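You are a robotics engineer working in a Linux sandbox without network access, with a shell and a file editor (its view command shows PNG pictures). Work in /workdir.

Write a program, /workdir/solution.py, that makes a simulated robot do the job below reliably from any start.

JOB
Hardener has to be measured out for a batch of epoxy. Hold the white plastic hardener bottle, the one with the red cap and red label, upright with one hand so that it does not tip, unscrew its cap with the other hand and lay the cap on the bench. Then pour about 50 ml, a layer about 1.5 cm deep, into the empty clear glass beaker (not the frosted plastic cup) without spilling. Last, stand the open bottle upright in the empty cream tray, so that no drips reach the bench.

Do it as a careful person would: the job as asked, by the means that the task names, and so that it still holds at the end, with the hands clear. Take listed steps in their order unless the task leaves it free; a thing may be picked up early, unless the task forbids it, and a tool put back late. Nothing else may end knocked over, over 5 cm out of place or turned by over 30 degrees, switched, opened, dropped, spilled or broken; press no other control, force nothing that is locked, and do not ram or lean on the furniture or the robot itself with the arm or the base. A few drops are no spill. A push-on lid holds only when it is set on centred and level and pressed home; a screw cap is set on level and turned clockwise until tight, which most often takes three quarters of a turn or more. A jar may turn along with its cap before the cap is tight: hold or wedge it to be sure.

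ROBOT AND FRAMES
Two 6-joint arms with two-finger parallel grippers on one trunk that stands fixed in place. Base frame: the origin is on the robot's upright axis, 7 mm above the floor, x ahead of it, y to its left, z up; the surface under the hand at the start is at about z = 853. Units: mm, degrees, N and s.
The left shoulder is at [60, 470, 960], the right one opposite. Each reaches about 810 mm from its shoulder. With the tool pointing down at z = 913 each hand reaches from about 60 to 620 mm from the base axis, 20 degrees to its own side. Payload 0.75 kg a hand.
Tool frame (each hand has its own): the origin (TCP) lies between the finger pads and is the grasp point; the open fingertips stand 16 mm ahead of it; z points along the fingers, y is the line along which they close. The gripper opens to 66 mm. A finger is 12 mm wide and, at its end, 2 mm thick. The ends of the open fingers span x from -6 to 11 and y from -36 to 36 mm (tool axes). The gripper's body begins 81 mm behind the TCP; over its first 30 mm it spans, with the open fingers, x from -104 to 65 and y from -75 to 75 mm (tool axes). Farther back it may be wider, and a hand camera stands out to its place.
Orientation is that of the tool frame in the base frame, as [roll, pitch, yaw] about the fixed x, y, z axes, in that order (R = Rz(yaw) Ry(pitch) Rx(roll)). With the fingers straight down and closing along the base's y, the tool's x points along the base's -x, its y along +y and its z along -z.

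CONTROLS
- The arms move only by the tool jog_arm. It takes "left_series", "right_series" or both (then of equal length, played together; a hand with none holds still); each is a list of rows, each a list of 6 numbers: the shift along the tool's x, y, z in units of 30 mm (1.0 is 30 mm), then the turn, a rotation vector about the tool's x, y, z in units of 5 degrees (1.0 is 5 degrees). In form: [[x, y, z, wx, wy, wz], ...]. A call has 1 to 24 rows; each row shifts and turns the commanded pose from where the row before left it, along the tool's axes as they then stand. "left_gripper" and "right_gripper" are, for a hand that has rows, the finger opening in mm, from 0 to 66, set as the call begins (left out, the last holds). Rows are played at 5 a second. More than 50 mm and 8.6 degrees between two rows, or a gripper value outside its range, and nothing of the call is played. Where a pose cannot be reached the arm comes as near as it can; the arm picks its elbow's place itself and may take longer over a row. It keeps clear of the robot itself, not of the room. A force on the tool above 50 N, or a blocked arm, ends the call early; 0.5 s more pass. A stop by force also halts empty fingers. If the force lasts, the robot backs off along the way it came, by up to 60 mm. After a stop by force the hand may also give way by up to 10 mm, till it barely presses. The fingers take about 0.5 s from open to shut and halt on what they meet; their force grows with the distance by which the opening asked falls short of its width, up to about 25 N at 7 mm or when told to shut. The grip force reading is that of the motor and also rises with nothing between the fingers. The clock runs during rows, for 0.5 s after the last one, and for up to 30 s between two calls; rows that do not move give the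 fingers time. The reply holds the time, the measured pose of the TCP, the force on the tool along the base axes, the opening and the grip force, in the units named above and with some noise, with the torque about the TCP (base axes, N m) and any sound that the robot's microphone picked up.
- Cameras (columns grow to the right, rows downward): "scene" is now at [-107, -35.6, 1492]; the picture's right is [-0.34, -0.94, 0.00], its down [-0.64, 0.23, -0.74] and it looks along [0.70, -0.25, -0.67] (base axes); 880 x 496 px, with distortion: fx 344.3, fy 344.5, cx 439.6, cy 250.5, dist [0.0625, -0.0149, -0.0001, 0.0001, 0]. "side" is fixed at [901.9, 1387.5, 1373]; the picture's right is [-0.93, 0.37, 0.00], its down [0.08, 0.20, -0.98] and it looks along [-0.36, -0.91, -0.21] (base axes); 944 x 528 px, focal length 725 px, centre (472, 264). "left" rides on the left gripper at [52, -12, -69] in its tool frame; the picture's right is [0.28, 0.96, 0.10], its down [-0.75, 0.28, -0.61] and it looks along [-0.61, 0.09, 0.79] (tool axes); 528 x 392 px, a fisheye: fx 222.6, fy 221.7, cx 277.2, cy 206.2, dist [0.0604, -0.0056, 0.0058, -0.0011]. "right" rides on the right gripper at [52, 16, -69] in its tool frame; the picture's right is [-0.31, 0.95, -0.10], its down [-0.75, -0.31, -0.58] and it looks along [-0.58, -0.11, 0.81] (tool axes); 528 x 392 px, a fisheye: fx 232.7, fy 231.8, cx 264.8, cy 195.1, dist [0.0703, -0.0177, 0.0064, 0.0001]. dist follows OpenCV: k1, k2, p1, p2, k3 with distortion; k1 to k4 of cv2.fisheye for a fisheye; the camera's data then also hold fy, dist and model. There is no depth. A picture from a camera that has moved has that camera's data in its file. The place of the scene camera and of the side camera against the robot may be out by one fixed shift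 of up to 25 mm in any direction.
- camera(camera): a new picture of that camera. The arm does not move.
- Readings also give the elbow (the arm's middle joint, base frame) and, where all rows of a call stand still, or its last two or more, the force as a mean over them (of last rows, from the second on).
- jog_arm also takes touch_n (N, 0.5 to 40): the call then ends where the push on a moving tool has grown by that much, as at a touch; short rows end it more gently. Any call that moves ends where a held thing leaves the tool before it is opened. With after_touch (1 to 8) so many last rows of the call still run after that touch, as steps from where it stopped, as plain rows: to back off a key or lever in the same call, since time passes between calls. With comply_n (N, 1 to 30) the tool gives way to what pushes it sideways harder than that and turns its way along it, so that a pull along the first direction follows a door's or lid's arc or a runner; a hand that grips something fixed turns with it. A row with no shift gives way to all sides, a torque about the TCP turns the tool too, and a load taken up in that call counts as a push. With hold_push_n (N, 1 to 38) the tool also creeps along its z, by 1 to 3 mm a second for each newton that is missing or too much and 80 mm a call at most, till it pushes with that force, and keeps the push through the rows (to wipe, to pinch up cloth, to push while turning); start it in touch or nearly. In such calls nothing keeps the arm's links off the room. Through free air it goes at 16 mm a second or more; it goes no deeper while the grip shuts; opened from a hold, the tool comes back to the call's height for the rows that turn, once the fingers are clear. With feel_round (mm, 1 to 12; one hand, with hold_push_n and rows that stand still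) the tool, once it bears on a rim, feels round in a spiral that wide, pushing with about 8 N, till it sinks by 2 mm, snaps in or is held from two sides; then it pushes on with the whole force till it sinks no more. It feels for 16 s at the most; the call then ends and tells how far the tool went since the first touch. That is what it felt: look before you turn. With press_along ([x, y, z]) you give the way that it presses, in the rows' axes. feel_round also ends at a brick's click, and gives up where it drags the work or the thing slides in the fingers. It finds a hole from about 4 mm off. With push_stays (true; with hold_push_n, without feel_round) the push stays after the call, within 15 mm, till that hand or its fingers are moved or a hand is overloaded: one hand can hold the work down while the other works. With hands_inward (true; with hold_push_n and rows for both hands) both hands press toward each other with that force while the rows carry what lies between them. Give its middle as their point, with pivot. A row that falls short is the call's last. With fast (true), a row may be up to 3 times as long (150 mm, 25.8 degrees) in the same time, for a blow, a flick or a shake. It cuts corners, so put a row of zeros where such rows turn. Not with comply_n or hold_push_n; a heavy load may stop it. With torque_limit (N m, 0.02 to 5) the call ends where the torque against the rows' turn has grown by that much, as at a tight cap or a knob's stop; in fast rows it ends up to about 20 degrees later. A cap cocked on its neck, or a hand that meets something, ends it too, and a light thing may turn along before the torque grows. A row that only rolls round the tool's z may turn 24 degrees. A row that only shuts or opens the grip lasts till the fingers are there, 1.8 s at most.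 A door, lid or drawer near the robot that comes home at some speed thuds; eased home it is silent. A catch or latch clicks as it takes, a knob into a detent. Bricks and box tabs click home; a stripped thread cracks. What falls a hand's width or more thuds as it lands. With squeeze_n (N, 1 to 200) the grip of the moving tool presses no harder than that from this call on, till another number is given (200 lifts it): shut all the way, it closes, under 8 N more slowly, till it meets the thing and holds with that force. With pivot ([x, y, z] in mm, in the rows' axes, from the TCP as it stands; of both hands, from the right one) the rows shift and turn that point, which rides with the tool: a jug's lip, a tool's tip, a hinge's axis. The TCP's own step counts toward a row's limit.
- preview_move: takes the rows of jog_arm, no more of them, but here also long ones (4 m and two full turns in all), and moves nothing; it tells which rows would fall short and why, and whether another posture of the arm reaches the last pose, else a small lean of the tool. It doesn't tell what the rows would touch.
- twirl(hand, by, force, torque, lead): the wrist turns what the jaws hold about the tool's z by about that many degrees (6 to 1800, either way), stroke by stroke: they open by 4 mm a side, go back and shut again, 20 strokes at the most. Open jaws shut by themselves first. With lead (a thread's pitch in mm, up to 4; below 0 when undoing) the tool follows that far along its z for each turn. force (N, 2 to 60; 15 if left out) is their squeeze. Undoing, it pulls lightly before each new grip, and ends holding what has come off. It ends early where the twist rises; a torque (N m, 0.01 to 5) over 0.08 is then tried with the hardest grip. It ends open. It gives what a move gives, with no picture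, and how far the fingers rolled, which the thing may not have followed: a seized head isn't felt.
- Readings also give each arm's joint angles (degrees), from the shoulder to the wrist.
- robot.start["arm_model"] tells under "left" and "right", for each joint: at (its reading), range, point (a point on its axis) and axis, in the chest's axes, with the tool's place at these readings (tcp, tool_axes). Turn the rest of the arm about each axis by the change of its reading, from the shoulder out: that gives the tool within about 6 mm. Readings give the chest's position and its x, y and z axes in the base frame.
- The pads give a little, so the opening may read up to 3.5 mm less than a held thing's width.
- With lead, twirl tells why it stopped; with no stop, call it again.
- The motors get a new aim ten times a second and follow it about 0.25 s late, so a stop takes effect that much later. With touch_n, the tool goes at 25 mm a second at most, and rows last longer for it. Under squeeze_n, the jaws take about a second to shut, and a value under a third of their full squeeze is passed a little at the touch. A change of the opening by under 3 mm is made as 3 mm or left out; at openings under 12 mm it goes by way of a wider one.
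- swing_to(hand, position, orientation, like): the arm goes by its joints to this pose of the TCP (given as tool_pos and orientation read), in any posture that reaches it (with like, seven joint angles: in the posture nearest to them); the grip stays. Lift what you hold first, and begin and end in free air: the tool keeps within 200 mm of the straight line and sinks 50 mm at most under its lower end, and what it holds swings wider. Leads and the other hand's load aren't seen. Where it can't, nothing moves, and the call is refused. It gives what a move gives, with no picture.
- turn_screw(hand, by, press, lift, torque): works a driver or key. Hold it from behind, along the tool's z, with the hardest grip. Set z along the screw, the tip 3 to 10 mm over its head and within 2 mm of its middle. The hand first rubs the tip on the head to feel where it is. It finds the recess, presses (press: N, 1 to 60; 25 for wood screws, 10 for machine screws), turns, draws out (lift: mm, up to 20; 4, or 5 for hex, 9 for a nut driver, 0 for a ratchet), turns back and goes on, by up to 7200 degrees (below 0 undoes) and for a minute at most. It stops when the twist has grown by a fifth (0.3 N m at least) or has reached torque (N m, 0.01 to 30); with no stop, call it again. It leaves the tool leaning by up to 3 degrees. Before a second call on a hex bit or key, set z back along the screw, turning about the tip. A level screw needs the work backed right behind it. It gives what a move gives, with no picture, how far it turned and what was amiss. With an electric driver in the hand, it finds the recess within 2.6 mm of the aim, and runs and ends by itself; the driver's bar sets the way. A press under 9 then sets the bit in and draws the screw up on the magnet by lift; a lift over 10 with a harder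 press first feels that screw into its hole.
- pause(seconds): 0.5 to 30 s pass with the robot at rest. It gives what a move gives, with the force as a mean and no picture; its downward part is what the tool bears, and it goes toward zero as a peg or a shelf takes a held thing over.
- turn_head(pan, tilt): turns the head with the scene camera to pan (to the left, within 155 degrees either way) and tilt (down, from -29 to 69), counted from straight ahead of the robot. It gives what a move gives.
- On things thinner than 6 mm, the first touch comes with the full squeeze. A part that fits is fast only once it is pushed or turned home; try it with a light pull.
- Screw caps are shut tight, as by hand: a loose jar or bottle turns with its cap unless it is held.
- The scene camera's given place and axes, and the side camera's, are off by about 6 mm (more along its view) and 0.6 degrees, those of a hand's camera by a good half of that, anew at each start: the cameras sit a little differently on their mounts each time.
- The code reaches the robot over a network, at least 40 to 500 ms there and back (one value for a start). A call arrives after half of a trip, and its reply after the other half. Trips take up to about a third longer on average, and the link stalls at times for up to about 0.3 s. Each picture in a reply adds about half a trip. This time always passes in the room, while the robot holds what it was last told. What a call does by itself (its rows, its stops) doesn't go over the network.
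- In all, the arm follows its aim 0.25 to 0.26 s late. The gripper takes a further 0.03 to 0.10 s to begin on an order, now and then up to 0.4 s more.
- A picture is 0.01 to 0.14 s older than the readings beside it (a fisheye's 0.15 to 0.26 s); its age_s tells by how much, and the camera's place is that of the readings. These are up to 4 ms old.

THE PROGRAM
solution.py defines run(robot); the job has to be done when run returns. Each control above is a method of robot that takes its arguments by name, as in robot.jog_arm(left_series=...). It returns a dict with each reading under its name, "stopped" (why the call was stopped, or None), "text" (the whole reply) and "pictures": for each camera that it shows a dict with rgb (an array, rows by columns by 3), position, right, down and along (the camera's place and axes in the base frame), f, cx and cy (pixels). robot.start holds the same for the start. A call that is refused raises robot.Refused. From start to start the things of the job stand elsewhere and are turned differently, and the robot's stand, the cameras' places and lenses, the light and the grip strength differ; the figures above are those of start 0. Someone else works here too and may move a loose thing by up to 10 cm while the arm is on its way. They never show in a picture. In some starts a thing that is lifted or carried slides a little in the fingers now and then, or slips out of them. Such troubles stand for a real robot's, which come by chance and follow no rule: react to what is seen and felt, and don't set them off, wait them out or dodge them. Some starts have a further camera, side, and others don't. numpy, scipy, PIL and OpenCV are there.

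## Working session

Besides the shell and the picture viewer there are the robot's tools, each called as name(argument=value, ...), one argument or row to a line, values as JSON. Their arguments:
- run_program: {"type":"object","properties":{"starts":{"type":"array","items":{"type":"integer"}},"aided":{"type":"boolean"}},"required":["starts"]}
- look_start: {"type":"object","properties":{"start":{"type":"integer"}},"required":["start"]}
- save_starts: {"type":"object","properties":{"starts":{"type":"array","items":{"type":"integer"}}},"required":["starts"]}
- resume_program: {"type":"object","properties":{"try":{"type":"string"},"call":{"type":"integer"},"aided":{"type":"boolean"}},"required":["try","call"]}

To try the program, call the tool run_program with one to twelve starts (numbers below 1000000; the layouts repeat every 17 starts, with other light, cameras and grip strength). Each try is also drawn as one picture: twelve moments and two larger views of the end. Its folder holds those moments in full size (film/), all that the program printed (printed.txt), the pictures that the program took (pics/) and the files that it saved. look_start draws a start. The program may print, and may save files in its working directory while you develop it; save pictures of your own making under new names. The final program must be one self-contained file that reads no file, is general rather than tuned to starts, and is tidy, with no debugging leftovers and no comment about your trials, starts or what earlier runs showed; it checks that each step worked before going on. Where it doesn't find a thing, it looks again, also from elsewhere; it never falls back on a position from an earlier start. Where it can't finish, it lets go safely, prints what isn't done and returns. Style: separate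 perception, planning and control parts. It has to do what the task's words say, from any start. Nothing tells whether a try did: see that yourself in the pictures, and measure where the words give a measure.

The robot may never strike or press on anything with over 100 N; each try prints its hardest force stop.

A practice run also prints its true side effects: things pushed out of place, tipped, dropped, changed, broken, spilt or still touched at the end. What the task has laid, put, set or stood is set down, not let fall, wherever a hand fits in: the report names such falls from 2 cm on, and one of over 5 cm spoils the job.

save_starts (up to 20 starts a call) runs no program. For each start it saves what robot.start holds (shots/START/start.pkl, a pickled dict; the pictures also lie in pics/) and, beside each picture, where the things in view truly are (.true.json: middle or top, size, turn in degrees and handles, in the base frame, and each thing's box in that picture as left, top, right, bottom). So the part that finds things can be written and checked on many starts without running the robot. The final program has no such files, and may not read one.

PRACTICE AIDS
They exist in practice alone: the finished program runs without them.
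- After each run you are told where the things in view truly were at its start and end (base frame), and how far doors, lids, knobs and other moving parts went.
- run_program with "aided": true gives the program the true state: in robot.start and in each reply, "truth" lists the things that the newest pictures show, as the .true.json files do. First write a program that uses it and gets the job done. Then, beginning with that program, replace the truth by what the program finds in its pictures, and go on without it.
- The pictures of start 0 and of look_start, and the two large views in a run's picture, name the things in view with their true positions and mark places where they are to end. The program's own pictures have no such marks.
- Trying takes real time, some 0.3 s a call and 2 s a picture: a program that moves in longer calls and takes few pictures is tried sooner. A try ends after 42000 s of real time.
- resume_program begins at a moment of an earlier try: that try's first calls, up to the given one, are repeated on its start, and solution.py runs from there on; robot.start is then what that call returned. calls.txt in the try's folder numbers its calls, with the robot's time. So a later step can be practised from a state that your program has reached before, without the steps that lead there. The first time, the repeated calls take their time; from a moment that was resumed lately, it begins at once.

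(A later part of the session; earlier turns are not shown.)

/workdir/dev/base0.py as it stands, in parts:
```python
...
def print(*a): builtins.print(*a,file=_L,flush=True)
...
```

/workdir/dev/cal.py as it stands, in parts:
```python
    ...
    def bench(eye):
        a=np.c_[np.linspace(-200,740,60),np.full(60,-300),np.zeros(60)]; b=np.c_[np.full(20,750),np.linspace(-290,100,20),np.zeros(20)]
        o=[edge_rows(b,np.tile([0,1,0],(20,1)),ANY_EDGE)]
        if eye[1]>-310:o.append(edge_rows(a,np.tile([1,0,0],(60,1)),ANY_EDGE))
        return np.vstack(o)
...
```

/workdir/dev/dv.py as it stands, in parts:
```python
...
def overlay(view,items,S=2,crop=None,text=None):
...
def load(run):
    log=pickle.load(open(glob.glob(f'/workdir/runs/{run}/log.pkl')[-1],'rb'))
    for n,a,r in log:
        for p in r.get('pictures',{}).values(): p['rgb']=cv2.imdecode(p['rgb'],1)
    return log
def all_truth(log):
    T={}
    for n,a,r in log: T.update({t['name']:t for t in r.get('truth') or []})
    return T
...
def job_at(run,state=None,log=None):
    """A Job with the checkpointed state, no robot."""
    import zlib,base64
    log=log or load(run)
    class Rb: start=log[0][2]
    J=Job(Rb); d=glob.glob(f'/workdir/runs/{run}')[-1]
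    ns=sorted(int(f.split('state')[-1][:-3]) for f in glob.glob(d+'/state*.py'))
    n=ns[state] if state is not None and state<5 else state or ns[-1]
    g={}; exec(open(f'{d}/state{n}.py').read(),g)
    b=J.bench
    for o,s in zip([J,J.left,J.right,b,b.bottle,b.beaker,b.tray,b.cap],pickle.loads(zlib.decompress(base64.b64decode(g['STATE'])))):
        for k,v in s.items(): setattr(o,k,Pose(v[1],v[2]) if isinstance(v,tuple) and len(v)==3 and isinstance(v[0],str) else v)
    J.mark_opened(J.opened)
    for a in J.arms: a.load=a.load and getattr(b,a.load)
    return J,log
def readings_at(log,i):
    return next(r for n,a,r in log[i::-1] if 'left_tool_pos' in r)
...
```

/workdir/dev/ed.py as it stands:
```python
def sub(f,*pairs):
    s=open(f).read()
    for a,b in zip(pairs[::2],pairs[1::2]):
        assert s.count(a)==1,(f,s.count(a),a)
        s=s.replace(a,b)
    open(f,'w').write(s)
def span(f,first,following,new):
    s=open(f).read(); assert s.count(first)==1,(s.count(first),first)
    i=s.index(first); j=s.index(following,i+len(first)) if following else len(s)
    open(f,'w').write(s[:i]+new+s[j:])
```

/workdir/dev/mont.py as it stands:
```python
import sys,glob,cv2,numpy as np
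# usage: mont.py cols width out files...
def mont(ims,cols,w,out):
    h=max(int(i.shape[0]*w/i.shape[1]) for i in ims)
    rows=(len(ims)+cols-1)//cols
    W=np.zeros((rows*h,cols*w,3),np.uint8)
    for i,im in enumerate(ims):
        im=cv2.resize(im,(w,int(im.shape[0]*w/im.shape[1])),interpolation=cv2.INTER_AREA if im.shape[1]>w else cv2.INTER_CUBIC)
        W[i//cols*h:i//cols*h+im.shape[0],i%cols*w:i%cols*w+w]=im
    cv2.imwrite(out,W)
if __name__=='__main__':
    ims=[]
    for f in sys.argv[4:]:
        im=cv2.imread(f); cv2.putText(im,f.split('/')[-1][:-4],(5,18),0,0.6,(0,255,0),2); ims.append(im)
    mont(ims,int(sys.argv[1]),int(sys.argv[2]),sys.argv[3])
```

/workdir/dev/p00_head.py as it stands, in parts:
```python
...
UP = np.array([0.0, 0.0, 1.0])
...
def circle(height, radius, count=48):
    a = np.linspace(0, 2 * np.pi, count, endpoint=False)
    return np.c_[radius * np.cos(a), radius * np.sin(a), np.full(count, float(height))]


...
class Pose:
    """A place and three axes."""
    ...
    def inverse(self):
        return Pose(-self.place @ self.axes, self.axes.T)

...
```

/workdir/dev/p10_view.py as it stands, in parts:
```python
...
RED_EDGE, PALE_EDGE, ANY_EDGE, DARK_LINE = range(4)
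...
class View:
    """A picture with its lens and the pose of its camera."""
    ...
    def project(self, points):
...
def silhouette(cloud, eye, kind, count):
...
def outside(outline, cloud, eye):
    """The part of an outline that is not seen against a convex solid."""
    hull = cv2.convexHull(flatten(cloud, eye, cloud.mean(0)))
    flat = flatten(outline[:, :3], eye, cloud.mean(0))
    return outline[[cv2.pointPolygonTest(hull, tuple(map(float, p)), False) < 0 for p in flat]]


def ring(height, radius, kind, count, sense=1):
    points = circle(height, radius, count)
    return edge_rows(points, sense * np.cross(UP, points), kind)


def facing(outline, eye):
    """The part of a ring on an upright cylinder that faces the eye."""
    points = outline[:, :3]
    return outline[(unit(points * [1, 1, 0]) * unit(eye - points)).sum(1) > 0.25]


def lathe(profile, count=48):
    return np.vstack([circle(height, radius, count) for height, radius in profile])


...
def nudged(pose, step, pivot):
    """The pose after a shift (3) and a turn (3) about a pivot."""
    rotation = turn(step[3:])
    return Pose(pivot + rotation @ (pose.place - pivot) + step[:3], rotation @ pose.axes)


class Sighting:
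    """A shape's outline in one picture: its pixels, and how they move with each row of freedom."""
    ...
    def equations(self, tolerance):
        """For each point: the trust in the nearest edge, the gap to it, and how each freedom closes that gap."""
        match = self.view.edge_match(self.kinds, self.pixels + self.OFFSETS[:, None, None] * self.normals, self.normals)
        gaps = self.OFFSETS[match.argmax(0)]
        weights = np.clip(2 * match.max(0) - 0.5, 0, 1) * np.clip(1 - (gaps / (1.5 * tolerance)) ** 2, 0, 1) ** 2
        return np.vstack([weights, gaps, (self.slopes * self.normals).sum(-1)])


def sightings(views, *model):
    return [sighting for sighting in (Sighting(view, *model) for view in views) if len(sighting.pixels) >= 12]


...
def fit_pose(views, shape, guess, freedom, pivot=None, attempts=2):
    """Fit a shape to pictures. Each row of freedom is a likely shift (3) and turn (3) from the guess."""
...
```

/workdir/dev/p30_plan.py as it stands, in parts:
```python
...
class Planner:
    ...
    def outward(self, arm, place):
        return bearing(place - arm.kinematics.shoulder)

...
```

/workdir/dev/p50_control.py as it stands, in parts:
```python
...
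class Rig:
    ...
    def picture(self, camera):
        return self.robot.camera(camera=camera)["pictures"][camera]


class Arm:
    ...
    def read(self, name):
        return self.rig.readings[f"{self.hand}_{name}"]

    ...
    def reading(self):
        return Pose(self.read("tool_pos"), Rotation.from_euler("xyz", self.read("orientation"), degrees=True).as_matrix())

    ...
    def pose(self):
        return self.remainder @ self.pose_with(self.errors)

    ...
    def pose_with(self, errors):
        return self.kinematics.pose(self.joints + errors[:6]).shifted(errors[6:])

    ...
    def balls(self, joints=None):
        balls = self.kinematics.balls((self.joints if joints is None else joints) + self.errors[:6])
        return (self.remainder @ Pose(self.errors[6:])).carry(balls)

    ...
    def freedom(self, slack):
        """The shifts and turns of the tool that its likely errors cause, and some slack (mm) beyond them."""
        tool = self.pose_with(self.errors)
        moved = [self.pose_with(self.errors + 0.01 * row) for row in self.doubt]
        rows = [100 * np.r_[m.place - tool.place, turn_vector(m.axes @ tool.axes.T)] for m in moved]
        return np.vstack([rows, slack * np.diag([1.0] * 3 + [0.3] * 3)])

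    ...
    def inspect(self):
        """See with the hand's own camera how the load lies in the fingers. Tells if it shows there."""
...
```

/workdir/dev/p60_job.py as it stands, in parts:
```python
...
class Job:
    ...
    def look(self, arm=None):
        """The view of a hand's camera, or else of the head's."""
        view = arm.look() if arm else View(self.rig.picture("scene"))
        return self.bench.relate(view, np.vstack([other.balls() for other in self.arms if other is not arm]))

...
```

```bash
cd /workdir/dev; for s in 46 51 52; do echo == $s; ./lg 012_start$s 175 | grep -v "stroke\|plan \|learn right 0.[5-9]" | sed 's/| T b .* rel /| rel /; s/ cap \[.*\] [-0-9]* [0-9]* intray/ intray/; s/yaw [-0-9]* //' | cut -c1-150 | grep -v "^carried\|^# STATE"; done
```

```text
== 46
# None
 learn left 0.54 moved [-7. -6.9 -3.3] [ 1.3 -0. 2.3] chi 1.5
 learn right 0.48 moved [ 5.9 -20. 12.8] [-0.8 -0.4 2.3] chi 2.1
relocate [454.6 -79. 857.7] [ 354.6 -139. 857.7]
 inspect bottle 0.6 tcp in thing [ -3. -1.9 152.3] axis [-19.4 -0.2 -53.9] slid [-0.3 -0.5 0.2] 0.4
held 34.3 | T b [454 -71 925] tilt 0 foot 851 cap [454 -70 994] 87 0
 inspect bottle 0.6 tcp in thing [ -2.7 -1.7 152.1] axis [-19.4 -0.2 -53.9] slid [ 0.3 0.2 -0.2] 0.1
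set down bottle [ 357.5 -136.7 857.7] | T b [354 -129 925] tilt 1 foot 851 cap [353 -129 995] 90 1
left bottle [ 354.1 -140.5 857.7] | T b [354 -130 925] tilt 0 foot 851 cap [354 -130 994] 90 0
 learn left 0.7 moved [3. 0.9 9.8] [ 0.3 -0.6 -0.1] chi 1.6
 learn left 0.52 moved [-3.2 -2.8 -6.5] [-1.5 -1.4 -0.4] chi 3.6
 learn left 0.53 moved [-0.7 1.6 -2.1] [-0.1 0.1 0.2] chi 2.9
 learn left 0.47 moved [ 0.6 -0.7 -0.6] [0.1 0.1 0.1] chi 1.9
 learn left 0.39 moved [ 1. -1.6 0.8] [ 0.1 -0.1 -0. ] chi 1.4
 inspect bottle 0.4 tcp in thing [ 2.5 -3.8 82.3] axis [-56.4 0.5 -10. ] slid [-0.2 0.3 -0.4] 0.3
held 55.4 | T b [353 -130 925] tilt 0 foot 851 cap [353 -130 994] 90 0
 inspect bottle 0.45 tcp in thing [ 0.7 -3.4 81.8] axis [-56.6 1.7 -8.5] slid [-1.8 0.4 -0.4] 2
lift [ 1.1 0.3 33.7] [-0.7 0.4 0.3] 34.1 | T b [352 -131 925] tilt 0 foot 851 cap [352 -132 1031] -92 1
 inspect cap 0.68 tcp in thing [-1. -0.1 24.6] axis [ 7.8 -0.4 -56.8] slid [-1. 0. 6.6] 7.8
set down cap [ 374.1 -281.3 857.7] | T b [352 -131 925] tilt 0 foot 851 cap [368 -273 859] -110 1
left cap [ 369.9 -284.9 857.7] | T b [353 -131 925] tilt 0 foot 851 cap [368 -273 859] -110 0
 inspect bottle 0.41 tcp in thing [ 0.8 -3.5 81.8] axis [-56.6 2.1 -8.8] slid [ 0.1 -0.1 -0. ] 0.5
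 learn right 0.39 moved [ 0.7 0.5 -1.4] [-0.2 -0.3 0.1] chi 1.1
 learn right 0.39 moved [2.7 1.5 0.2] [-0.6 1.4 0.2] chi 3
 inspect bottle 0.43 tcp in thing [ 1. -3.5 82.7] axis [-56.7 2.2 -8.2] slid [ 0.2 -0. 0.9] 0.6
 learn left 0.37 moved [ 9.9 5.8 -1.8] [-3. 2.4 -3.8] chi 3.1
aim [11.6 6.7 48.7] rel [ 94.2 8.9 209.8] | rel [ 86.5 -1.9 213. ]
 inspect bottle 0.42 tcp in thing [ 0.6 -3.7 82.1] axis [-56.6 1.9 -8.5] slid [-0.4 -0.2 -0.7] 0.4
 learn left 0.39 moved [-4.7 -0.9 -1.9] [ 1.6 -0.3 1.7] chi 1.7
aim [-5.7 -1.2 -1.5] rel [ 77.1 1.5 160.9] | rel [ 75.5 -4.9 164. ]
GAUGE 134
 inspect bottle 0.44 tcp in thing [ 1. -3.6 82.2] axis [-56.6 2. -8.8] slid [0.4 0.1 0.2] 0.3
 learn left 0.34 moved [-0.5 -0.1 -0.2] [ 0.5 -0.7 -0.4] chi 1.5
aim [-4.8 -1.2 23.7] rel [ 78.8 0.8 166.2] | rel [ 78.5 -4.9 171. ]
 inspect bottle 0.43 tcp in thing [ 0.9 -3.6 82.1] axis [-56.6 1.9 -8.8] slid [-0.1 -0. -0.1] 0.1
 learn left 0.33 moved [0.5 0.7 0.6] [ 0.2 -1.1 -0.2] chi 1.5
aim [0.4 0.8 1.1] rel [ 84.2 2.5 143.4] | rel [ 82.5 -3.9 147. ]
POURED 13.5 80.24677452634259
 inspect bottle 0.42 tcp in thing [ 2.9 -6. 83.3] axis [-56.4 1.7 -10.2] slid [ 2. -2.4 1.2] 1.5
 inspect bottle 0.43 tcp in thing [ 3. -6.1 83.4] axis [-56.4 1.6 -10.3] slid [ 0.1 -0. 0.1] 0.1
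 learn left 0.76 moved [-12.7 -1.1 4.9] [ 3.4 -1.5 2.6] chi 1.7
tray place [15. -0. 4.] now [21.2 9.1 50.7] | T b [636 145 975] tilt 5 foot 898 intray [19.1 14.6 50. ]
set down bottle [643.5 137.6 861.7] | T b [648 142 929] tilt 1 foot 854 intray [13.9 3.4 4. ]
left bottle [643.5 137.6 861.7] | T b [649 142 929] tilt 0 foot 855 intray [13.7 2.4 4. ]
== 51
# None
 learn left 0.55 moved [ 1. 9.8 16.5] [1. 1.4 2.4] chi 1.7
 learn left 0.68 moved [ 5.7 8.2 -3.2] [0.1 0.7 0.3] chi 2.1
 learn left 0.53 moved [-3.6 -8.5 -1.2] [-0.6 0.2 -1. ] chi 1.7
 learn left 0.52 moved [ 0.2 -0.8 0.2] [0. 0. 0.] chi 0.7
 learn left 0.49 moved [-0.4 0.1 -0.2] [ 0.2 0.1 -0. ] chi 0.5
 learn left 0.48 moved [-0.3 -0.3 0.2] [-0.1 0.2 -0.1] chi 0.6
 inspect bottle 0.34 tcp in thing [ 1.6 -0.9 76.6] axis [-56.8 -0.2 -7.5] slid [-0.2 0.8 -6.7] 2.1
held 57.2 | T b [365 -132 927] tilt 0 foot 853 cap [365 -132 996] 24 0
 inspect bottle 0.31 tcp in thing [ 1.2 -1.5 76.6] axis [-56.7 -0.1 -8.5] slid [-0.4 -0.5 -0. ] 1
lift [-0.6 -0.7 36.7] [ 1.2 -0.7 -0. ] 34.3 | T b [364 -132 927] tilt 1 foot 852 cap [363 -132 1036] -164 2
 inspect cap 0.86 tcp in thing [ 0.8 -0.4 27.2] axis [ -1.5 -0.6 -57.3] slid [ 0.9 -0.3 9.2] 2.2
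set down cap [ 391.3 -266. 864.8] | T b [364 -131 927] tilt 1 foot 852 cap [381 -272 861] -179 0
left cap [ 387.6 -269.5 864.8] | T b [364 -132 927] tilt 1 foot 852 cap [381 -272 861] -179 0
 STOP 93 jog_arm stopped in row 15 (left hand): the held thing left the tool; the commanded pose is now the measured one
SETBACK 94 the left hand was stopped: stopped in row 15 (left hand): the held thing left the tool; the commanded pose is now the measured one | T b [3
 learn left 0.63 moved [ 0.3 3.8 -1.1] [-0.1 0.2 -0.6] chi 1.9
 learn left 0.45 moved [ 1.8 -1.8 2.3] [ 0.1 -0.4 0.6] chi 0.8
 learn left 0.39 moved [-0.1 -0.7 -0.3] [ 0.5 0.5 -0.1] chi 1.1
 learn left 0.48 moved [-0.2 -0.2 -0.2] [ 0.2 -0.1 -0. ] chi 1.2
 learn left 0.48 moved [-0.5 0.2 -0.4] [-0.1 0.2 0. ] chi 0.9
 inspect bottle 0.34 tcp in thing [ 0.2 -0.5 74.7] axis [-56.8 -0. -7.7] slid [-1.6 0.5 -7.1] 2.3
held 57.2 | T b [372 -140 927] tilt 0 foot 853 cap [381 -272 861] -179 0
 inspect bottle 0.34 tcp in thing [ 0.2 -1.7 79.1] axis [-56.7 1. -8.5] slid [-0. -1.2 4.4] 1.3
 learn right 0.46 moved [-0.9 1.2 -0.4] [ 0.3 0.1 -0.2] chi 1.7
 learn right 0.37 moved [-0.6 -1.2 -1.2] [0.3 0.6 0.5] chi 1.6
 inspect bottle 0.37 tcp in thing [ 0.2 -1.6 78.7] axis [-56.4 0. -10.2] slid [-0. 0.1 -0.4] 2
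 learn left 0.59 moved [-2.5 6. -5.7] [-1.3 -0.5 -0.7] chi 1.1
aim [-3.6 13.1 38.5] rel [ 46.8 79.4 199.8] | rel [ 44.1 79.4 198. ]
 inspect bottle 0.37 tcp in thing [-0.2 -1.5 77.8] axis [-56.3 0.2 -10.4] slid [-0.4 0.1 -0.9] 0.3
 learn left 0.45 moved [0.3 1.2 1.9] [ 1.8 -1.4 -0.9] chi 1.4
aim [-1.1 0.5 5. ] rel [ 49.9 67.1 164.7] | rel [ 45.1 66.4 162. ]
GAUGE 146
 inspect bottle 0.36 tcp in thing [ 0.1 -1.6 80.8] axis [-55.9 0.3 -12.5] slid [ 0.3 -0.1 3. ] 2.1
 learn left 0.45 moved [-0.3 0.9 -1.4] [-0.2 0.2 -0.1] chi 1.5
aim [-2.3 5.4 15.9] rel [ 51.1 70. 162.2] | rel [ 47.1 69.4 162. ]
 inspect bottle 0.37 tcp in thing [-0.9 -1.1 80.7] axis [-56.3 1.2 -10.8] slid [-0.9 0.5 -0.1] 2
 learn left 0.46 moved [-1.1 1.1 -0.4] [-0.1 -1.3 -2.2] chi 2.5
aim [1.1 0.3 2.3] rel [ 52.6 66.7 144.4] | rel [ 48.1 65.4 144. ]
POURED 13.25 83.89086531386423
POURED 14.75 84.54565759341573
 inspect bottle 0.33 tcp in thing [ 0.8 -0.7 81.2] axis [-56.2 -0.2 -11.2] slid [1.7 0.4 0.5] 1.5
 inspect bottle 0.35 tcp in thing [ 0. 1.9 79.4] axis [-55.9 0. -12.5] slid [-0.8 2.6 -1.8] 1.4
 learn left 0.62 moved [ 8.3 4.5 -11.4] [-2.9 0.8 3.8] chi 2
tray place [0. 0. 4.] now [ 4.1 -9.5 35.5] | T b [551 84 963] tilt 2 foot 887 intray [ 6.3 -4.3 36. ]
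set down bottle [553.4 87.9 868.8] | T b [539 84 931] tilt 1 foot 856 intray [-0.1 5.8 4. ]
left bottle [551.6 93.5 868.8] | T b [540 85 931] tilt 0 foot 857 intray [1.3 5.5 4. ]
== 52
# None
 learn left 0.45 moved [ 1.3 -12.3 0.3] [-2.5 -0.1 2.1] chi 1.2
 learn right 0.47 moved [ 12.6 -22.2 -3.2] [0. 0.9 3.4] chi 2.6
 learn left 0.62 moved [9. 4.9 0. ] [-0.2 -0.7 0.5] chi 1.9
 learn left 0.56 moved [ 2.9 -2.9 -7.5] [-1. -1.2 0.3] chi 4.3
 learn left 0.52 moved [ 0.5 -0.7 -0.1] [0.1 0.1 0.1] chi 2.7
 learn left 0.51 moved [ 0.4 -0.9 -0. ] [0.3 0.2 0. ] chi 1.8
 learn left 0.45 moved [ 0.4 -0.6 -1.3] [ 0.1 -0.2 0. ] chi 2
 inspect bottle 0.41 tcp in thing [ 2.5 -2.5 83.8] axis [-56.5 -0.4 -9.6] slid [-0.9 -1.3 -0.1] 0.2
held 55.8 | T b [439 -142 931] tilt 0 foot 856 cap [439 -143 1000] -87 0
 inspect bottle 0.41 tcp in thing [ 0.9 -2.3 83.6] axis [-56.7 1.1 -8.5] slid [-1.6 0.2 -0.2] 1.9
lift [ 0.2 0.8 36.4] [-1.7 -0.6 0.2] 34.4 | T b [439 -142 931] tilt 0 foot 856 cap [439 -142 1040] 91 1
 inspect cap 0.92 tcp in thing [ 1.1 0.6 21.4] axis [ -0. 0.5 -57.3] slid [1.2 0.7 3.4] 0.8
set down cap [ 373.1 -294.2 852.7] | T b [438 -142 931] tilt 0 foot 857 cap [361 -279 865] 81 0
left cap [ 371.1 -292.4 852.7] | T b [439 -142 931] tilt 0 foot 857 cap [361 -279 864] 81 0
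 inspect bottle 0.41 tcp in thing [ 1.2 -2.3 83.9] axis [-56.7 1. -8.4] slid [ 0.2 -0.1 0.3] 0.2
 learn right 0.31 moved [ 0.9 -0.5 0.1] [-0.3 0.6 -0. ] chi 1.6
 inspect bottle 0.38 tcp in thing [ 0.4 -2. 84. ] axis [-56.7 1.3 -8.3] slid [-0.8 0.4 0. ] 0.3
 learn left 0.55 moved [8. 7.2 1.2] [ 1.2 -2.7 0.3] chi 2
aim [ 8.4 6. 52.6] rel [ 89.7 20.1 213.6] | rel [ 80.2 15.6 213. ]
 inspect bottle 0.4 tcp in thing [ 0.8 -2.6 84.3] axis [-56.7 1.5 -8.1] slid [ 0.4 -0.6 0.3] 0.3
 learn left 0.49 moved [-15.6 -3.8 9.8] [0. 0.3 0.3] chi 2
aim [-14.9 -2.7 7.9] rel [ 66. 11.6 169.9] | rel [ 67.2 9.6 163. ]
 inspect bottle 0.39 tcp in thing [ 0.2 -2.7 83.3] axis [-56.7 1.1 -8.4] slid [-0.6 -0.1 -0.9] 0.5
 learn left 0.46 moved [-3.3 -4.9 -7.9] [-4.8 5.4 -4.1] chi 3.1
aim [-4.1 -5.7 -8.4] rel [ 77.1 7.2 152.6] | rel [ 81.2 11.6 153. ]
 inspect bottle 0.38 tcp in thing [ 0.5 -2.2 83.1] axis [-56.7 1.4 -8.1] slid [ 0.2 0.5 -0.2] 0.5
 learn left 0.47 moved [2.1 2.5 0.8] [-0.2 -0.2 -0.5] chi 2.9
aim [2.2 2.3 2.3] rel [ 83.5 16.4 162.2] | rel [ 85.2 18.6 162. ]
GAUGE 122
 inspect bottle 0.42 tcp in thing [ 1.1 -2.6 83.9] axis [-56.7 1.6 -8.1] slid [ 0.6 -0.4 0.8] 0.2
 learn left 0.52 moved [3.5 1.2 2.2] [ 1. 0.2 -1.2] chi 2.9
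aim [ 5.5 3.8 24.3] rel [ 87.8 17.9 165.7] | rel [ 87.2 18.6 164. ]
 inspect bottle 0.43 tcp in thing [ 0.8 -2.8 84. ] axis [-56.7 1.6 -8.1] slid [-0.3 -0.2 0.1] 0
 learn left 0.53 moved [ 2. 2.6 -0.5] [ 0.4 -0.5 -0.6] chi 3
aim [ 2.3 2.7 -1.5] rel [ 84.6 16.9 140.9] | rel [ 82.2 15.6 140. ]
POURED 14 78.58370311245486
 learn right 0.47 moved [-1.7 0.1 -0.7] [ 0.3 -0.6 0.5] chi 1.3
 inspect bottle 0.44 tcp in thing [ 0.6 -2.5 83.7] axis [-56.7 1.4 -8.5] slid [-0.2 0.3 -0.4] 0.4
 inspect bottle 0.43 tcp in thing [ 0.5 -2.4 83.6] axis [-56.7 1.4 -8.4] slid [-0.1 0. -0. ] 0.1
 learn left 0.64 moved [-9.3 6.5 1.7] [ 3.7 -3.9 5.1] chi 1.4
tray place [0. 0. 4.] now [11.4 6.9 50.1] | T b [583 212 978] tilt 6 foot 901 intray [-3.5 -9.2 48. ]
set down bottle [597.4 198.3 856.7] | T b [586 201 935] tilt 1 foot 860 intray [ 5.3 -2. 5. ]
left bottle [597.4 198.3 856.7] | T b [587 200 934] tilt 0 foot 860 intray [ 5.8 -0.7 4. ]
```

```bash
cd /workdir/dev; python3 - <<'E'
from ed import *
sub('dv.py',"    g={}; exec(open(f'{d}/state{n}.py').read(),g)","    g={}; exec(open(f'{d}/state{n}.py' if n in ns else f'{d}/replay/state{n}.py').read(),g)")
E
cat > v8.py <<'E'
from dv import *
ims=[]
for run,st in (('012_start46',124),('012_start46',221),('012_start51',137),('012_start51',271),('012_start50',211),('012_start52',108)):
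    J,log=job_at(run,st); i=st+1; J.rig.readings=readings_at(log,i); J.rig.picture=lambda c: log[i][2]['pictures'][c]
    L=J.left; L.inspect(); v=L.look(Pose())
    im=overlay(v,[],2,text=run[-2:]); s=Sighting(v,L.load.shape,L.held,np.eye(6),np.zeros(3)); w=s.equations(1.2)[0]
    for p,k in zip(s.pixels,w): cv2.circle(im,tuple(np.round((p+.5)*2).astype(int)),2,(0,int(255*k),int(255*(1-k))),-1)
    ims.append(im)
mont(ims,3,660,'/tmp/a.png')
E
python3 v8.py
```

```text
  inspect bottle 0.43 tcp in thing [ 1.  -3.5 82.7] axis [-56.7   2.2  -8.2] slid [ 0.2 -0.   0.9] 0.6
  inspect bottle 0.43 tcp in thing [ 3.  -6.1 83.4] axis [-56.4   1.6 -10.3] slid [ 0.1 -0.   0.1] 0.1
  inspect bottle 0.37 tcp in thing [ 0.2 -1.6 78.7] axis [-56.4   0.  -10.2] slid [-0.   0.1 -0.4] 2.0
  inspect bottle 0.35 tcp in thing [ 0.   1.9 79.4] axis [-55.9   0.  -12.5] slid [-0.8  2.6 -1.8] 1.4
  inspect bottle 0.42 tcp in thing [ 0.5 -2.3 82.9] axis [-56.7   1.3  -8.4] slid [0.3 0.  0.1] 0.2
  inspect bottle 0.4 tcp in thing [ 0.8 -2.6 84.3] axis [-56.7   1.5  -8.1] slid [ 0.4 -0.6  0.3] 0.3
```

View /tmp/a.png

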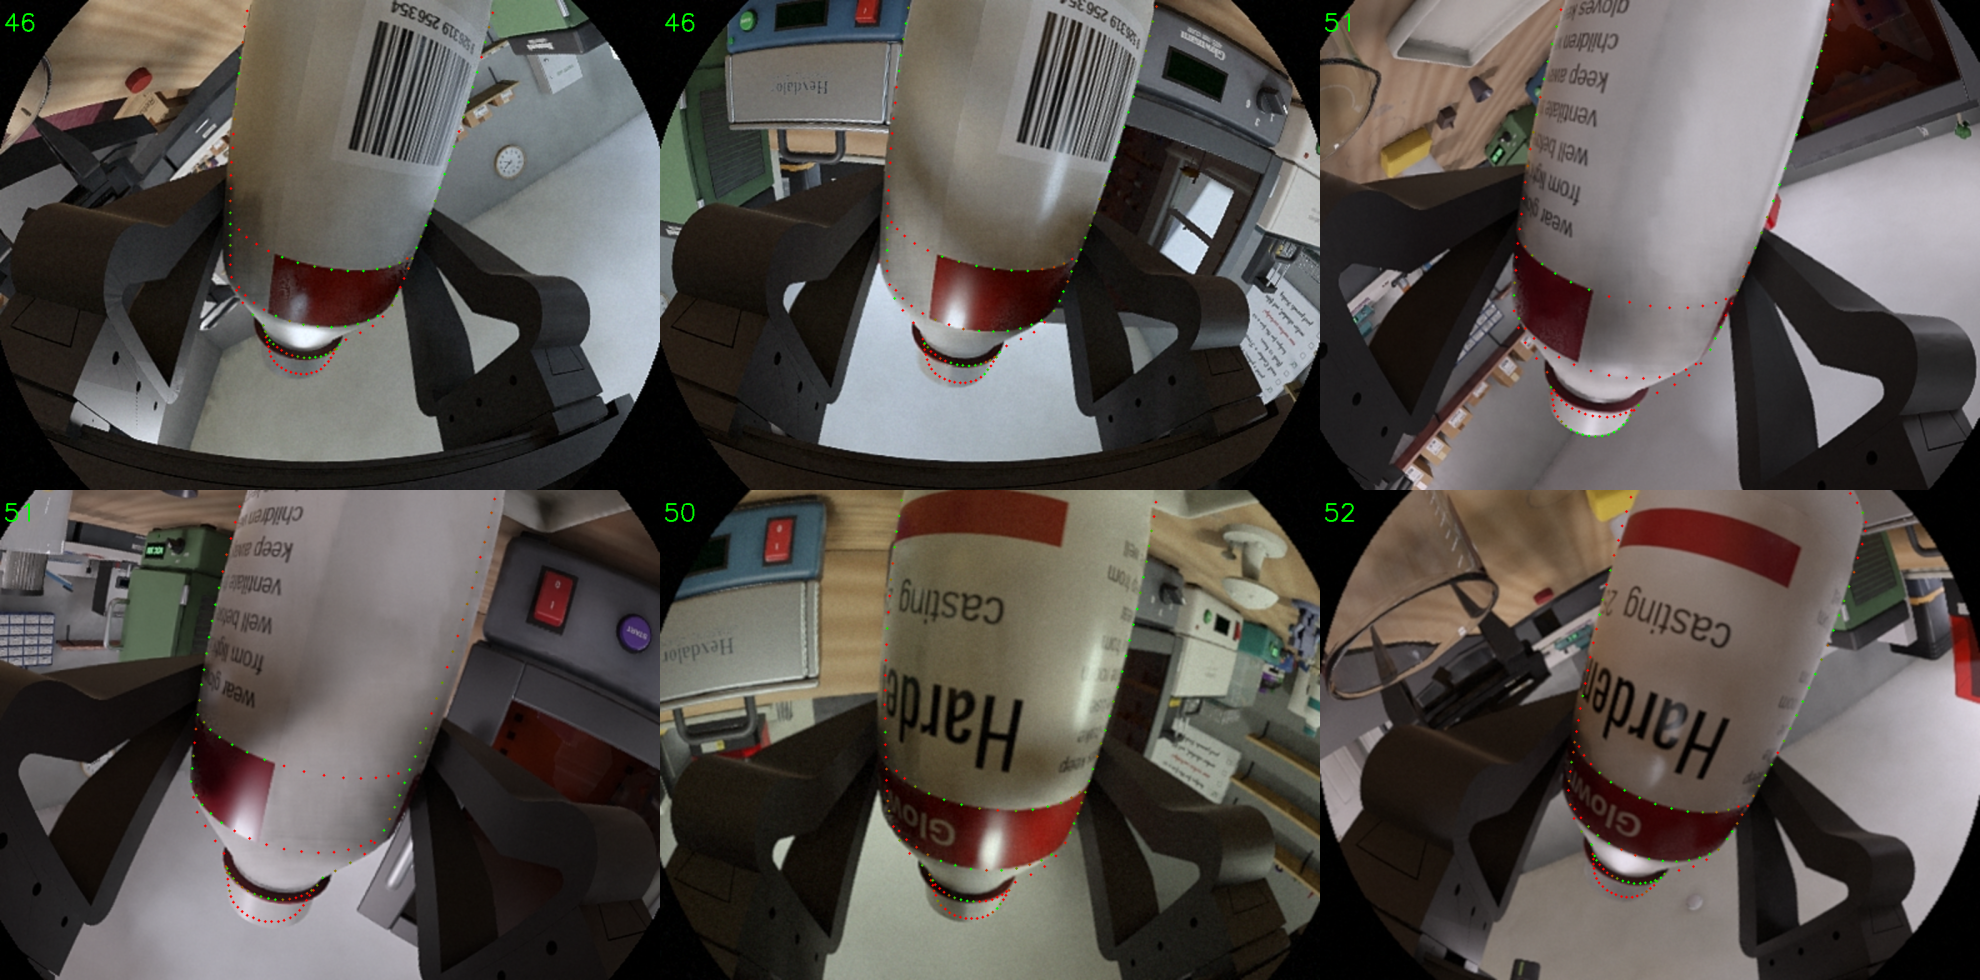

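```bash
cd /workdir/dev; cat > m1.py <<'E'
from dv import *
import dv
dv.dbg=lambda *a:None
D=[]
for f in sorted(glob.glob('/workdir/runs/012_*/replay/state*.py')):
    run=f.split('/')[3]; st=int(f.split('state')[-1][:-3])
    if os.path.exists(f.replace('replay/','')) or (run.endswith('50') and st>240): continue
    if not D or D[-1][0]!=run: log=load(run)
    J,_=job_at(run,st,log); J.rig.readings=readings_at(log,st); J.rig.picture=lambda c: log[st+1+['left','scene','right'].index(c)][2]['pictures'][c]
    L=J.left; R=J.right; L.inspect(); T=all_truth(log[:st+4])
    D.append((run,st,dict(left=(J.rig.picture('left'),(L.mount@L.reading.inverse())),scene=(J.rig.picture('scene'),Pose()),right=(J.rig.picture('right'),R.pose@R.mount@R.reading.inverse())),L.held,L.pose_with(L.errors),L.freedom(7),L.balls(),R.balls(),J.bench.beaker.pose,J.bench.tray.pose,T))
pickle.dump(D,open('/tmp/loc.pkl','wb')); print(len(D))
ims=[]
for d in D[1::3]:
    v=View(*d[2]['left']); c=v.project(d[3].outward(120*UP)); ims.append(cv2.resize(cv2.getRectSubPix(v.rgb.astype(np.uint8)[...,::-1].copy(),(170,120),tuple(map(float,c))),None,fx=3,fy=3,interpolation=cv2.INTER_CUBIC))
for d in D[1::3]:
    v=View(*d[2]['right']); c=v.project((d[4]@d[3]).outward(110*UP)); ims.append(cv2.resize(cv2.getRectSubPix(v.rgb.astype(np.uint8)[...,::-1].copy(),(170,120),tuple(map(float,c))),None,fx=3,fy=3,interpolation=cv2.INTER_CUBIC))
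mont(ims,4,500,'/tmp/a.png')
E
python3 m1.py
```

```text
23
```

View /tmp/a.png

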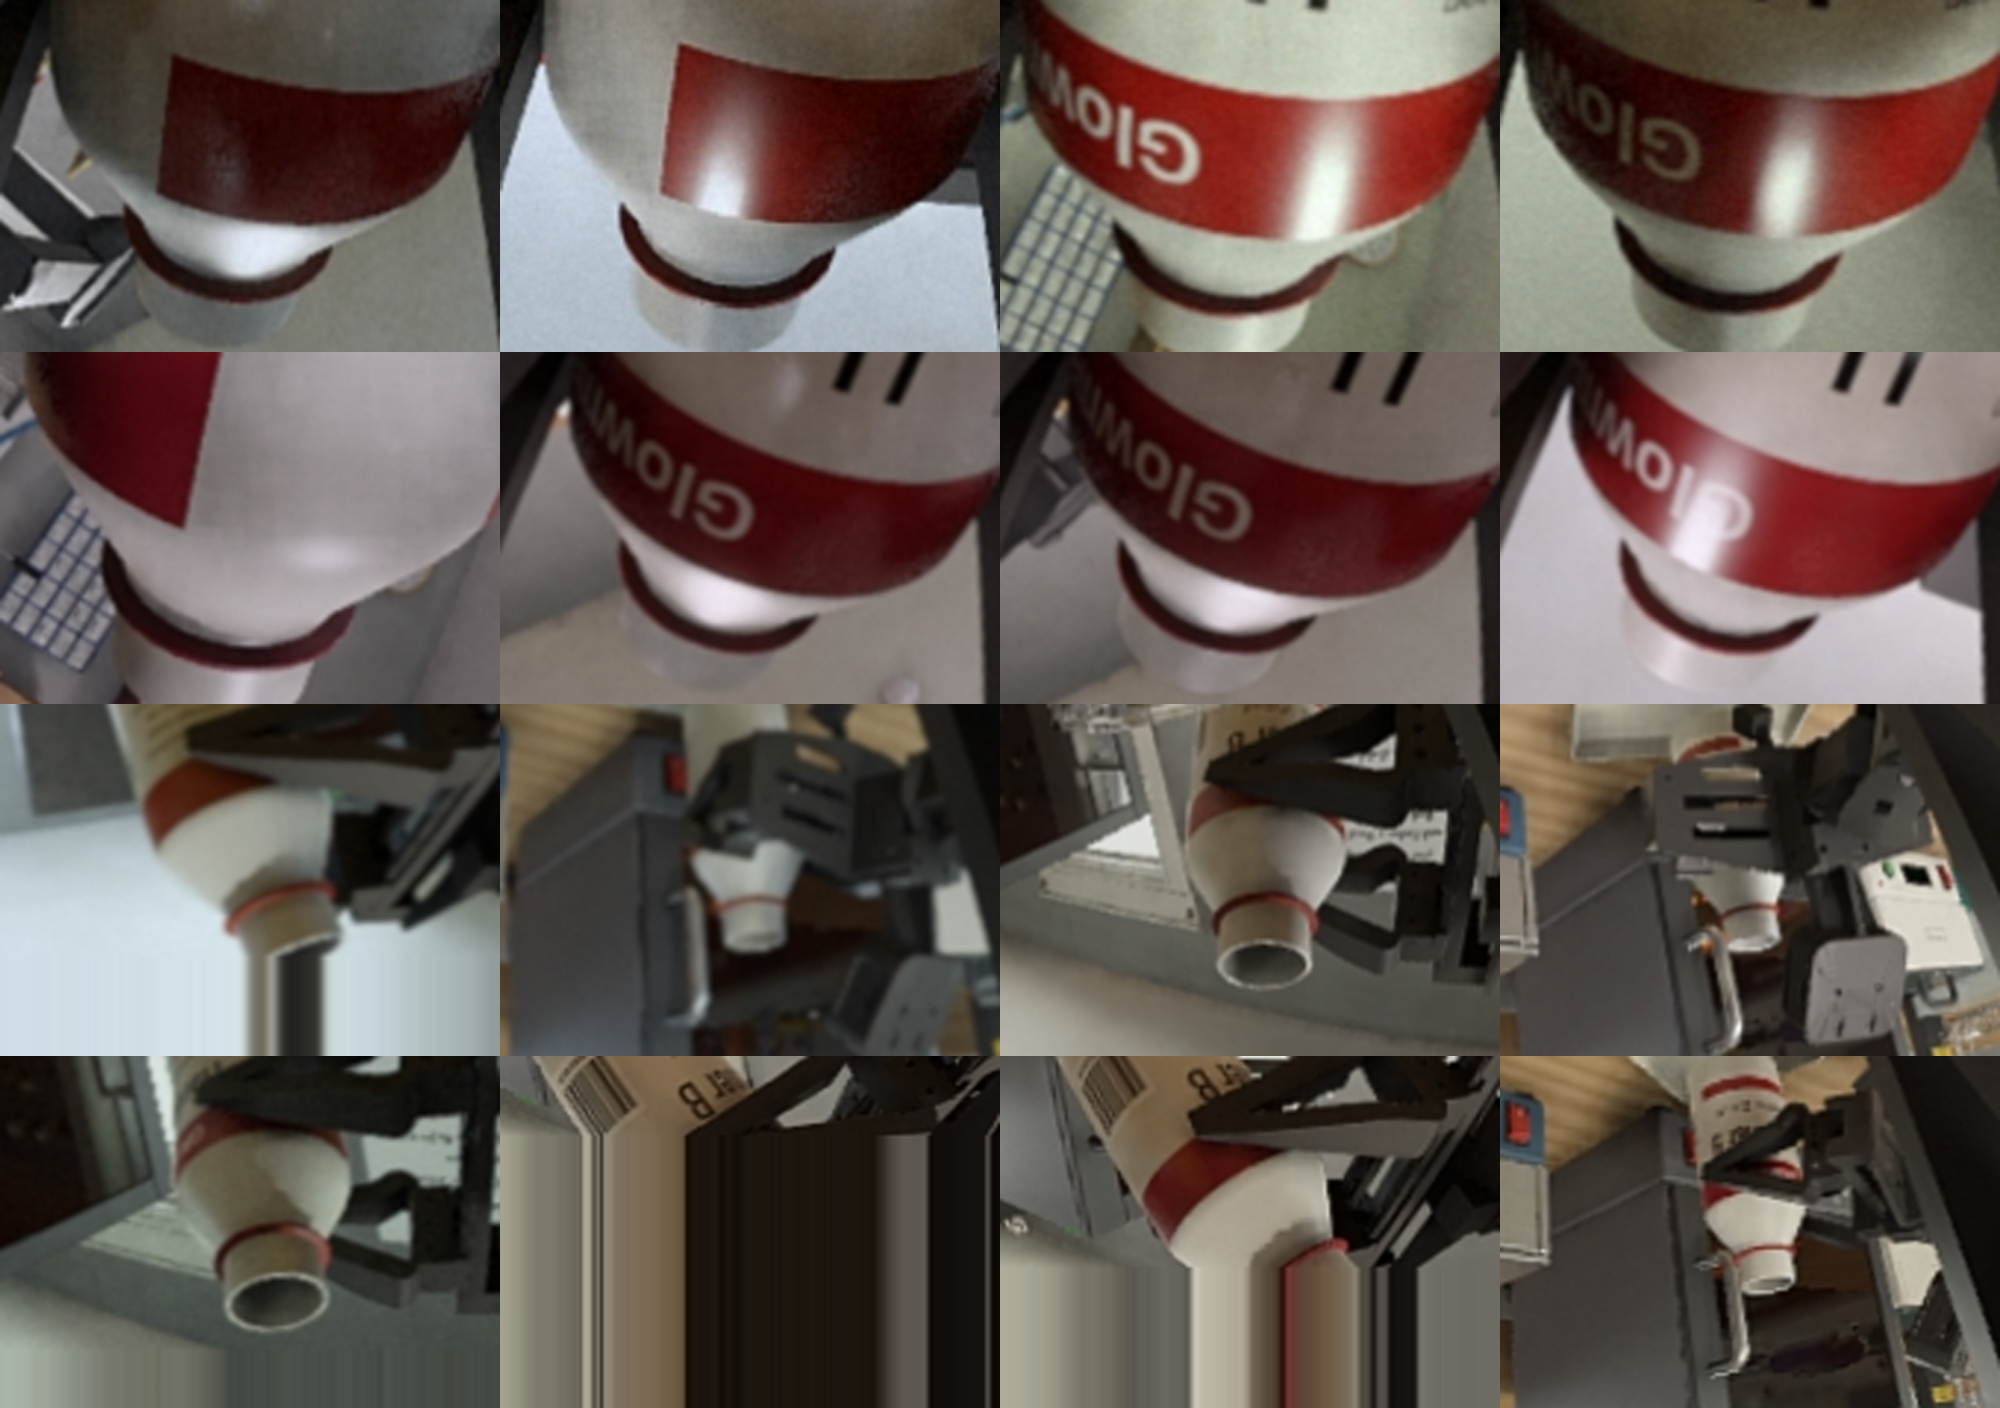

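```bash
cd /workdir/dev; cat > m2.py <<'E'
from dv import *
import dv
from scipy.optimize import least_squares
np.set_printoptions(precision=2)
D=pickle.load(open('/tmp/loc.pkl','rb')); print(D[0][-1]['hardener bottle'])
names='h1 r2 r3 lo hi rr mh mr l0 l1 R'.split(); p0=np.array([100,28.8,16.5,129.5,131.5,17.2,148,14.5,78,98,30])
def model(p):
    h1,r2,r3,lo,hi,rr,mh,mr,l0,l1,R=p
    body=lathe(((0,28),(2,R),(h1,R),(106,r2),(127,r3))); neck=lathe(((hi,mr),(mh,mr))); rg=lathe(((lo,rr),(hi,rr)))
    def f(eye):
        sides=outside(silhouette(body,eye,ANY_EDGE,90),np.vstack([neck,rg]),eye)
        top=outside(silhouette(neck,eye,ANY_EDGE,40),rg,eye)
        low=eye[2]<lo
        rings=[facing(ring(h,r,RED_EDGE,n,s),eye) for h,r,n,s in ((l0,R,48,-1),(l1,R,48,1),(lo,mr if low else rr,24,-1),(hi,rr if low else mr,24,1))]
        return np.vstack([sides,top]+rings)
    return f
def refine(views,shape,pose):
    fr=np.diag([3.,3,3,2,2,2]); piv=pose.outward(80*UP)
    for tol in (2.5,2,1.5,1.2,1.2):
        e=np.hstack([s.equations(tol) for s in sightings(views,shape,pose,fr,piv)]); w,g,r=e[0],e[1],e[2:]
        pose=nudged(pose,np.linalg.solve((r*w)@r.T+np.eye(6),r@(w*g))@fr,piv)
    return pose,w.mean()
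C=[]
for d in D[::2]:
    v=View(*d[2]['left']); C.append([[v],fit_pose([v],model(p0),d[3],np.diag([4.,2,3,0,2,2]),np.zeros(3),4).pose])
    v=View(*d[2]['right']); f=fit_pose([v,View(*d[2]['scene'])],model(p0),d[4]@d[3],d[5],d[4].place,4)
    if f.support>.3 and d[-1]['hardener bottle']['tilt']>20: C.append([[v],f.pose])
def score(p,keep=False):
    m=model(p); out=[refine(c[0],m,c[1]) for c in C]
    if keep:
        for c,o in zip(C,out): c[1]=o[0]
    return np.mean([o[1] for o in out])
p=p0.copy(); best=score(p,True); print(len(C),best)
st=np.array([2,.6,.8,1,1,.5,1.5,.5,.7,.7,0])
for it,k in enumerate((1,1,1,.7,.5,.5,.3)):
    for j in range(10):
        for s in (1,-1):
            q=p.copy(); q[j]+=s*k*st[j]; c=score(q)
            if c>best: p,best=q,score(q,True); break
    print(it,round(best,3),dict(zip(names,p.round(1).tolist())),flush=True)
ims=[]
for c in C[::2]:
    v=c[0][0]; im=overlay(v,[],2); s=Sighting(v,model(p),c[1],np.eye(6),np.zeros(3)); w=s.equations(1.2)[0]
    for q,k in zip(s.pixels,w): cv2.circle(im,tuple(np.round((q+.5)*2).astype(int)),2,(0,int(255*k),int(255*(1-k))),-1)
    ims.append(im); print(w.mean().round(2),c[1].inverse().place if abs(c[1].place).max()<200 else '')
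mont(ims[:9],3,660,'/tmp/a.png')
E
time python3 m2.py
```

```text
{'name': 'hardener bottle', 'centre': [516.0, 24.0, 1064.0], 'size': [60.0, 60.0, 148.0], 'yaw': 64.0, 'tilt': 49, 'foot_top_z': [983.0, 1144.0]}
21 0.3977288395467823
0 0.49 {'h1': 102.0, 'r2': 29.4, 'r3': 16.5, 'lo': 128.5, 'hi': 130.5, 'rr': 17.2, 'mh': 148.0, 'mr': 14.5, 'l0': 78.7, 'l1': 97.3, 'R': 30.0}
1 0.506 {'h1': 100.0, 'r2': 28.8, 'r3': 16.5, 'lo': 128.5, 'hi': 130.5, 'rr': 17.2, 'mh': 148.0, 'mr': 14.5, 'l0': 79.4, 'l1': 98.0, 'R': 30.0}
2 0.541 {'h1': 98.0, 'r2': 28.8, 'r3': 15.7, 'lo': 128.5, 'hi': 130.5, 'rr': 17.2, 'mh': 146.5, 'mr': 15.0, 'l0': 80.1, 'l1': 98.0, 'R': 30.0}
3 0.547 {'h1': 98.0, 'r2': 28.8, 'r3': 15.7, 'lo': 127.8, 'hi': 130.5, 'rr': 17.2, 'mh': 145.4, 'mr': 15.0, 'l0': 80.1, 'l1': 98.0, 'R': 30.0}
4 0.556 {'h1': 98.0, 'r2': 28.5, 'r3': 15.7, 'lo': 127.8, 'hi': 130.0, 'rr': 17.4, 'mh': 145.4, 'mr': 15.0, 'l0': 80.1, 'l1': 98.0, 'R': 30.0}
5 0.556 {'h1': 98.0, 'r2': 28.2, 'r3': 15.7, 'lo': 127.8, 'hi': 130.0, 'rr': 17.4, 'mh': 145.4, 'mr': 15.0, 'l0': 80.1, 'l1': 98.0, 'R': 30.0}
6 0.561 {'h1': 97.4, 'r2': 28.2, 'r3': 15.7, 'lo': 127.5, 'hi': 129.7, 'rr': 17.6, 'mh': 145.4, 'mr': 15.0, 'l0': 80.1, 'l1': 98.0, 'R': 30.0}
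0.57 [ 3.63 -4.54 84.57]
0.62 [ 3.36 -4.7  84.27]
0.66 [ 5.72 -7.05 85.06]
0.43 
0.43 
0.58 [ 0.83 -2.15 79.81]
0.26 [-1.64  2.54 81.9 ]
0.55 [ 3.33 -3.09 86.64]
0.58 [ 3.   -3.63 85.8 ]
0.63 [ 3.69 -3.49 85.89]
0.56 [ 3.12 -3.42 85.8 ]
real	0m44.366s
user	0m58.237s
sys	0m0.566s
```

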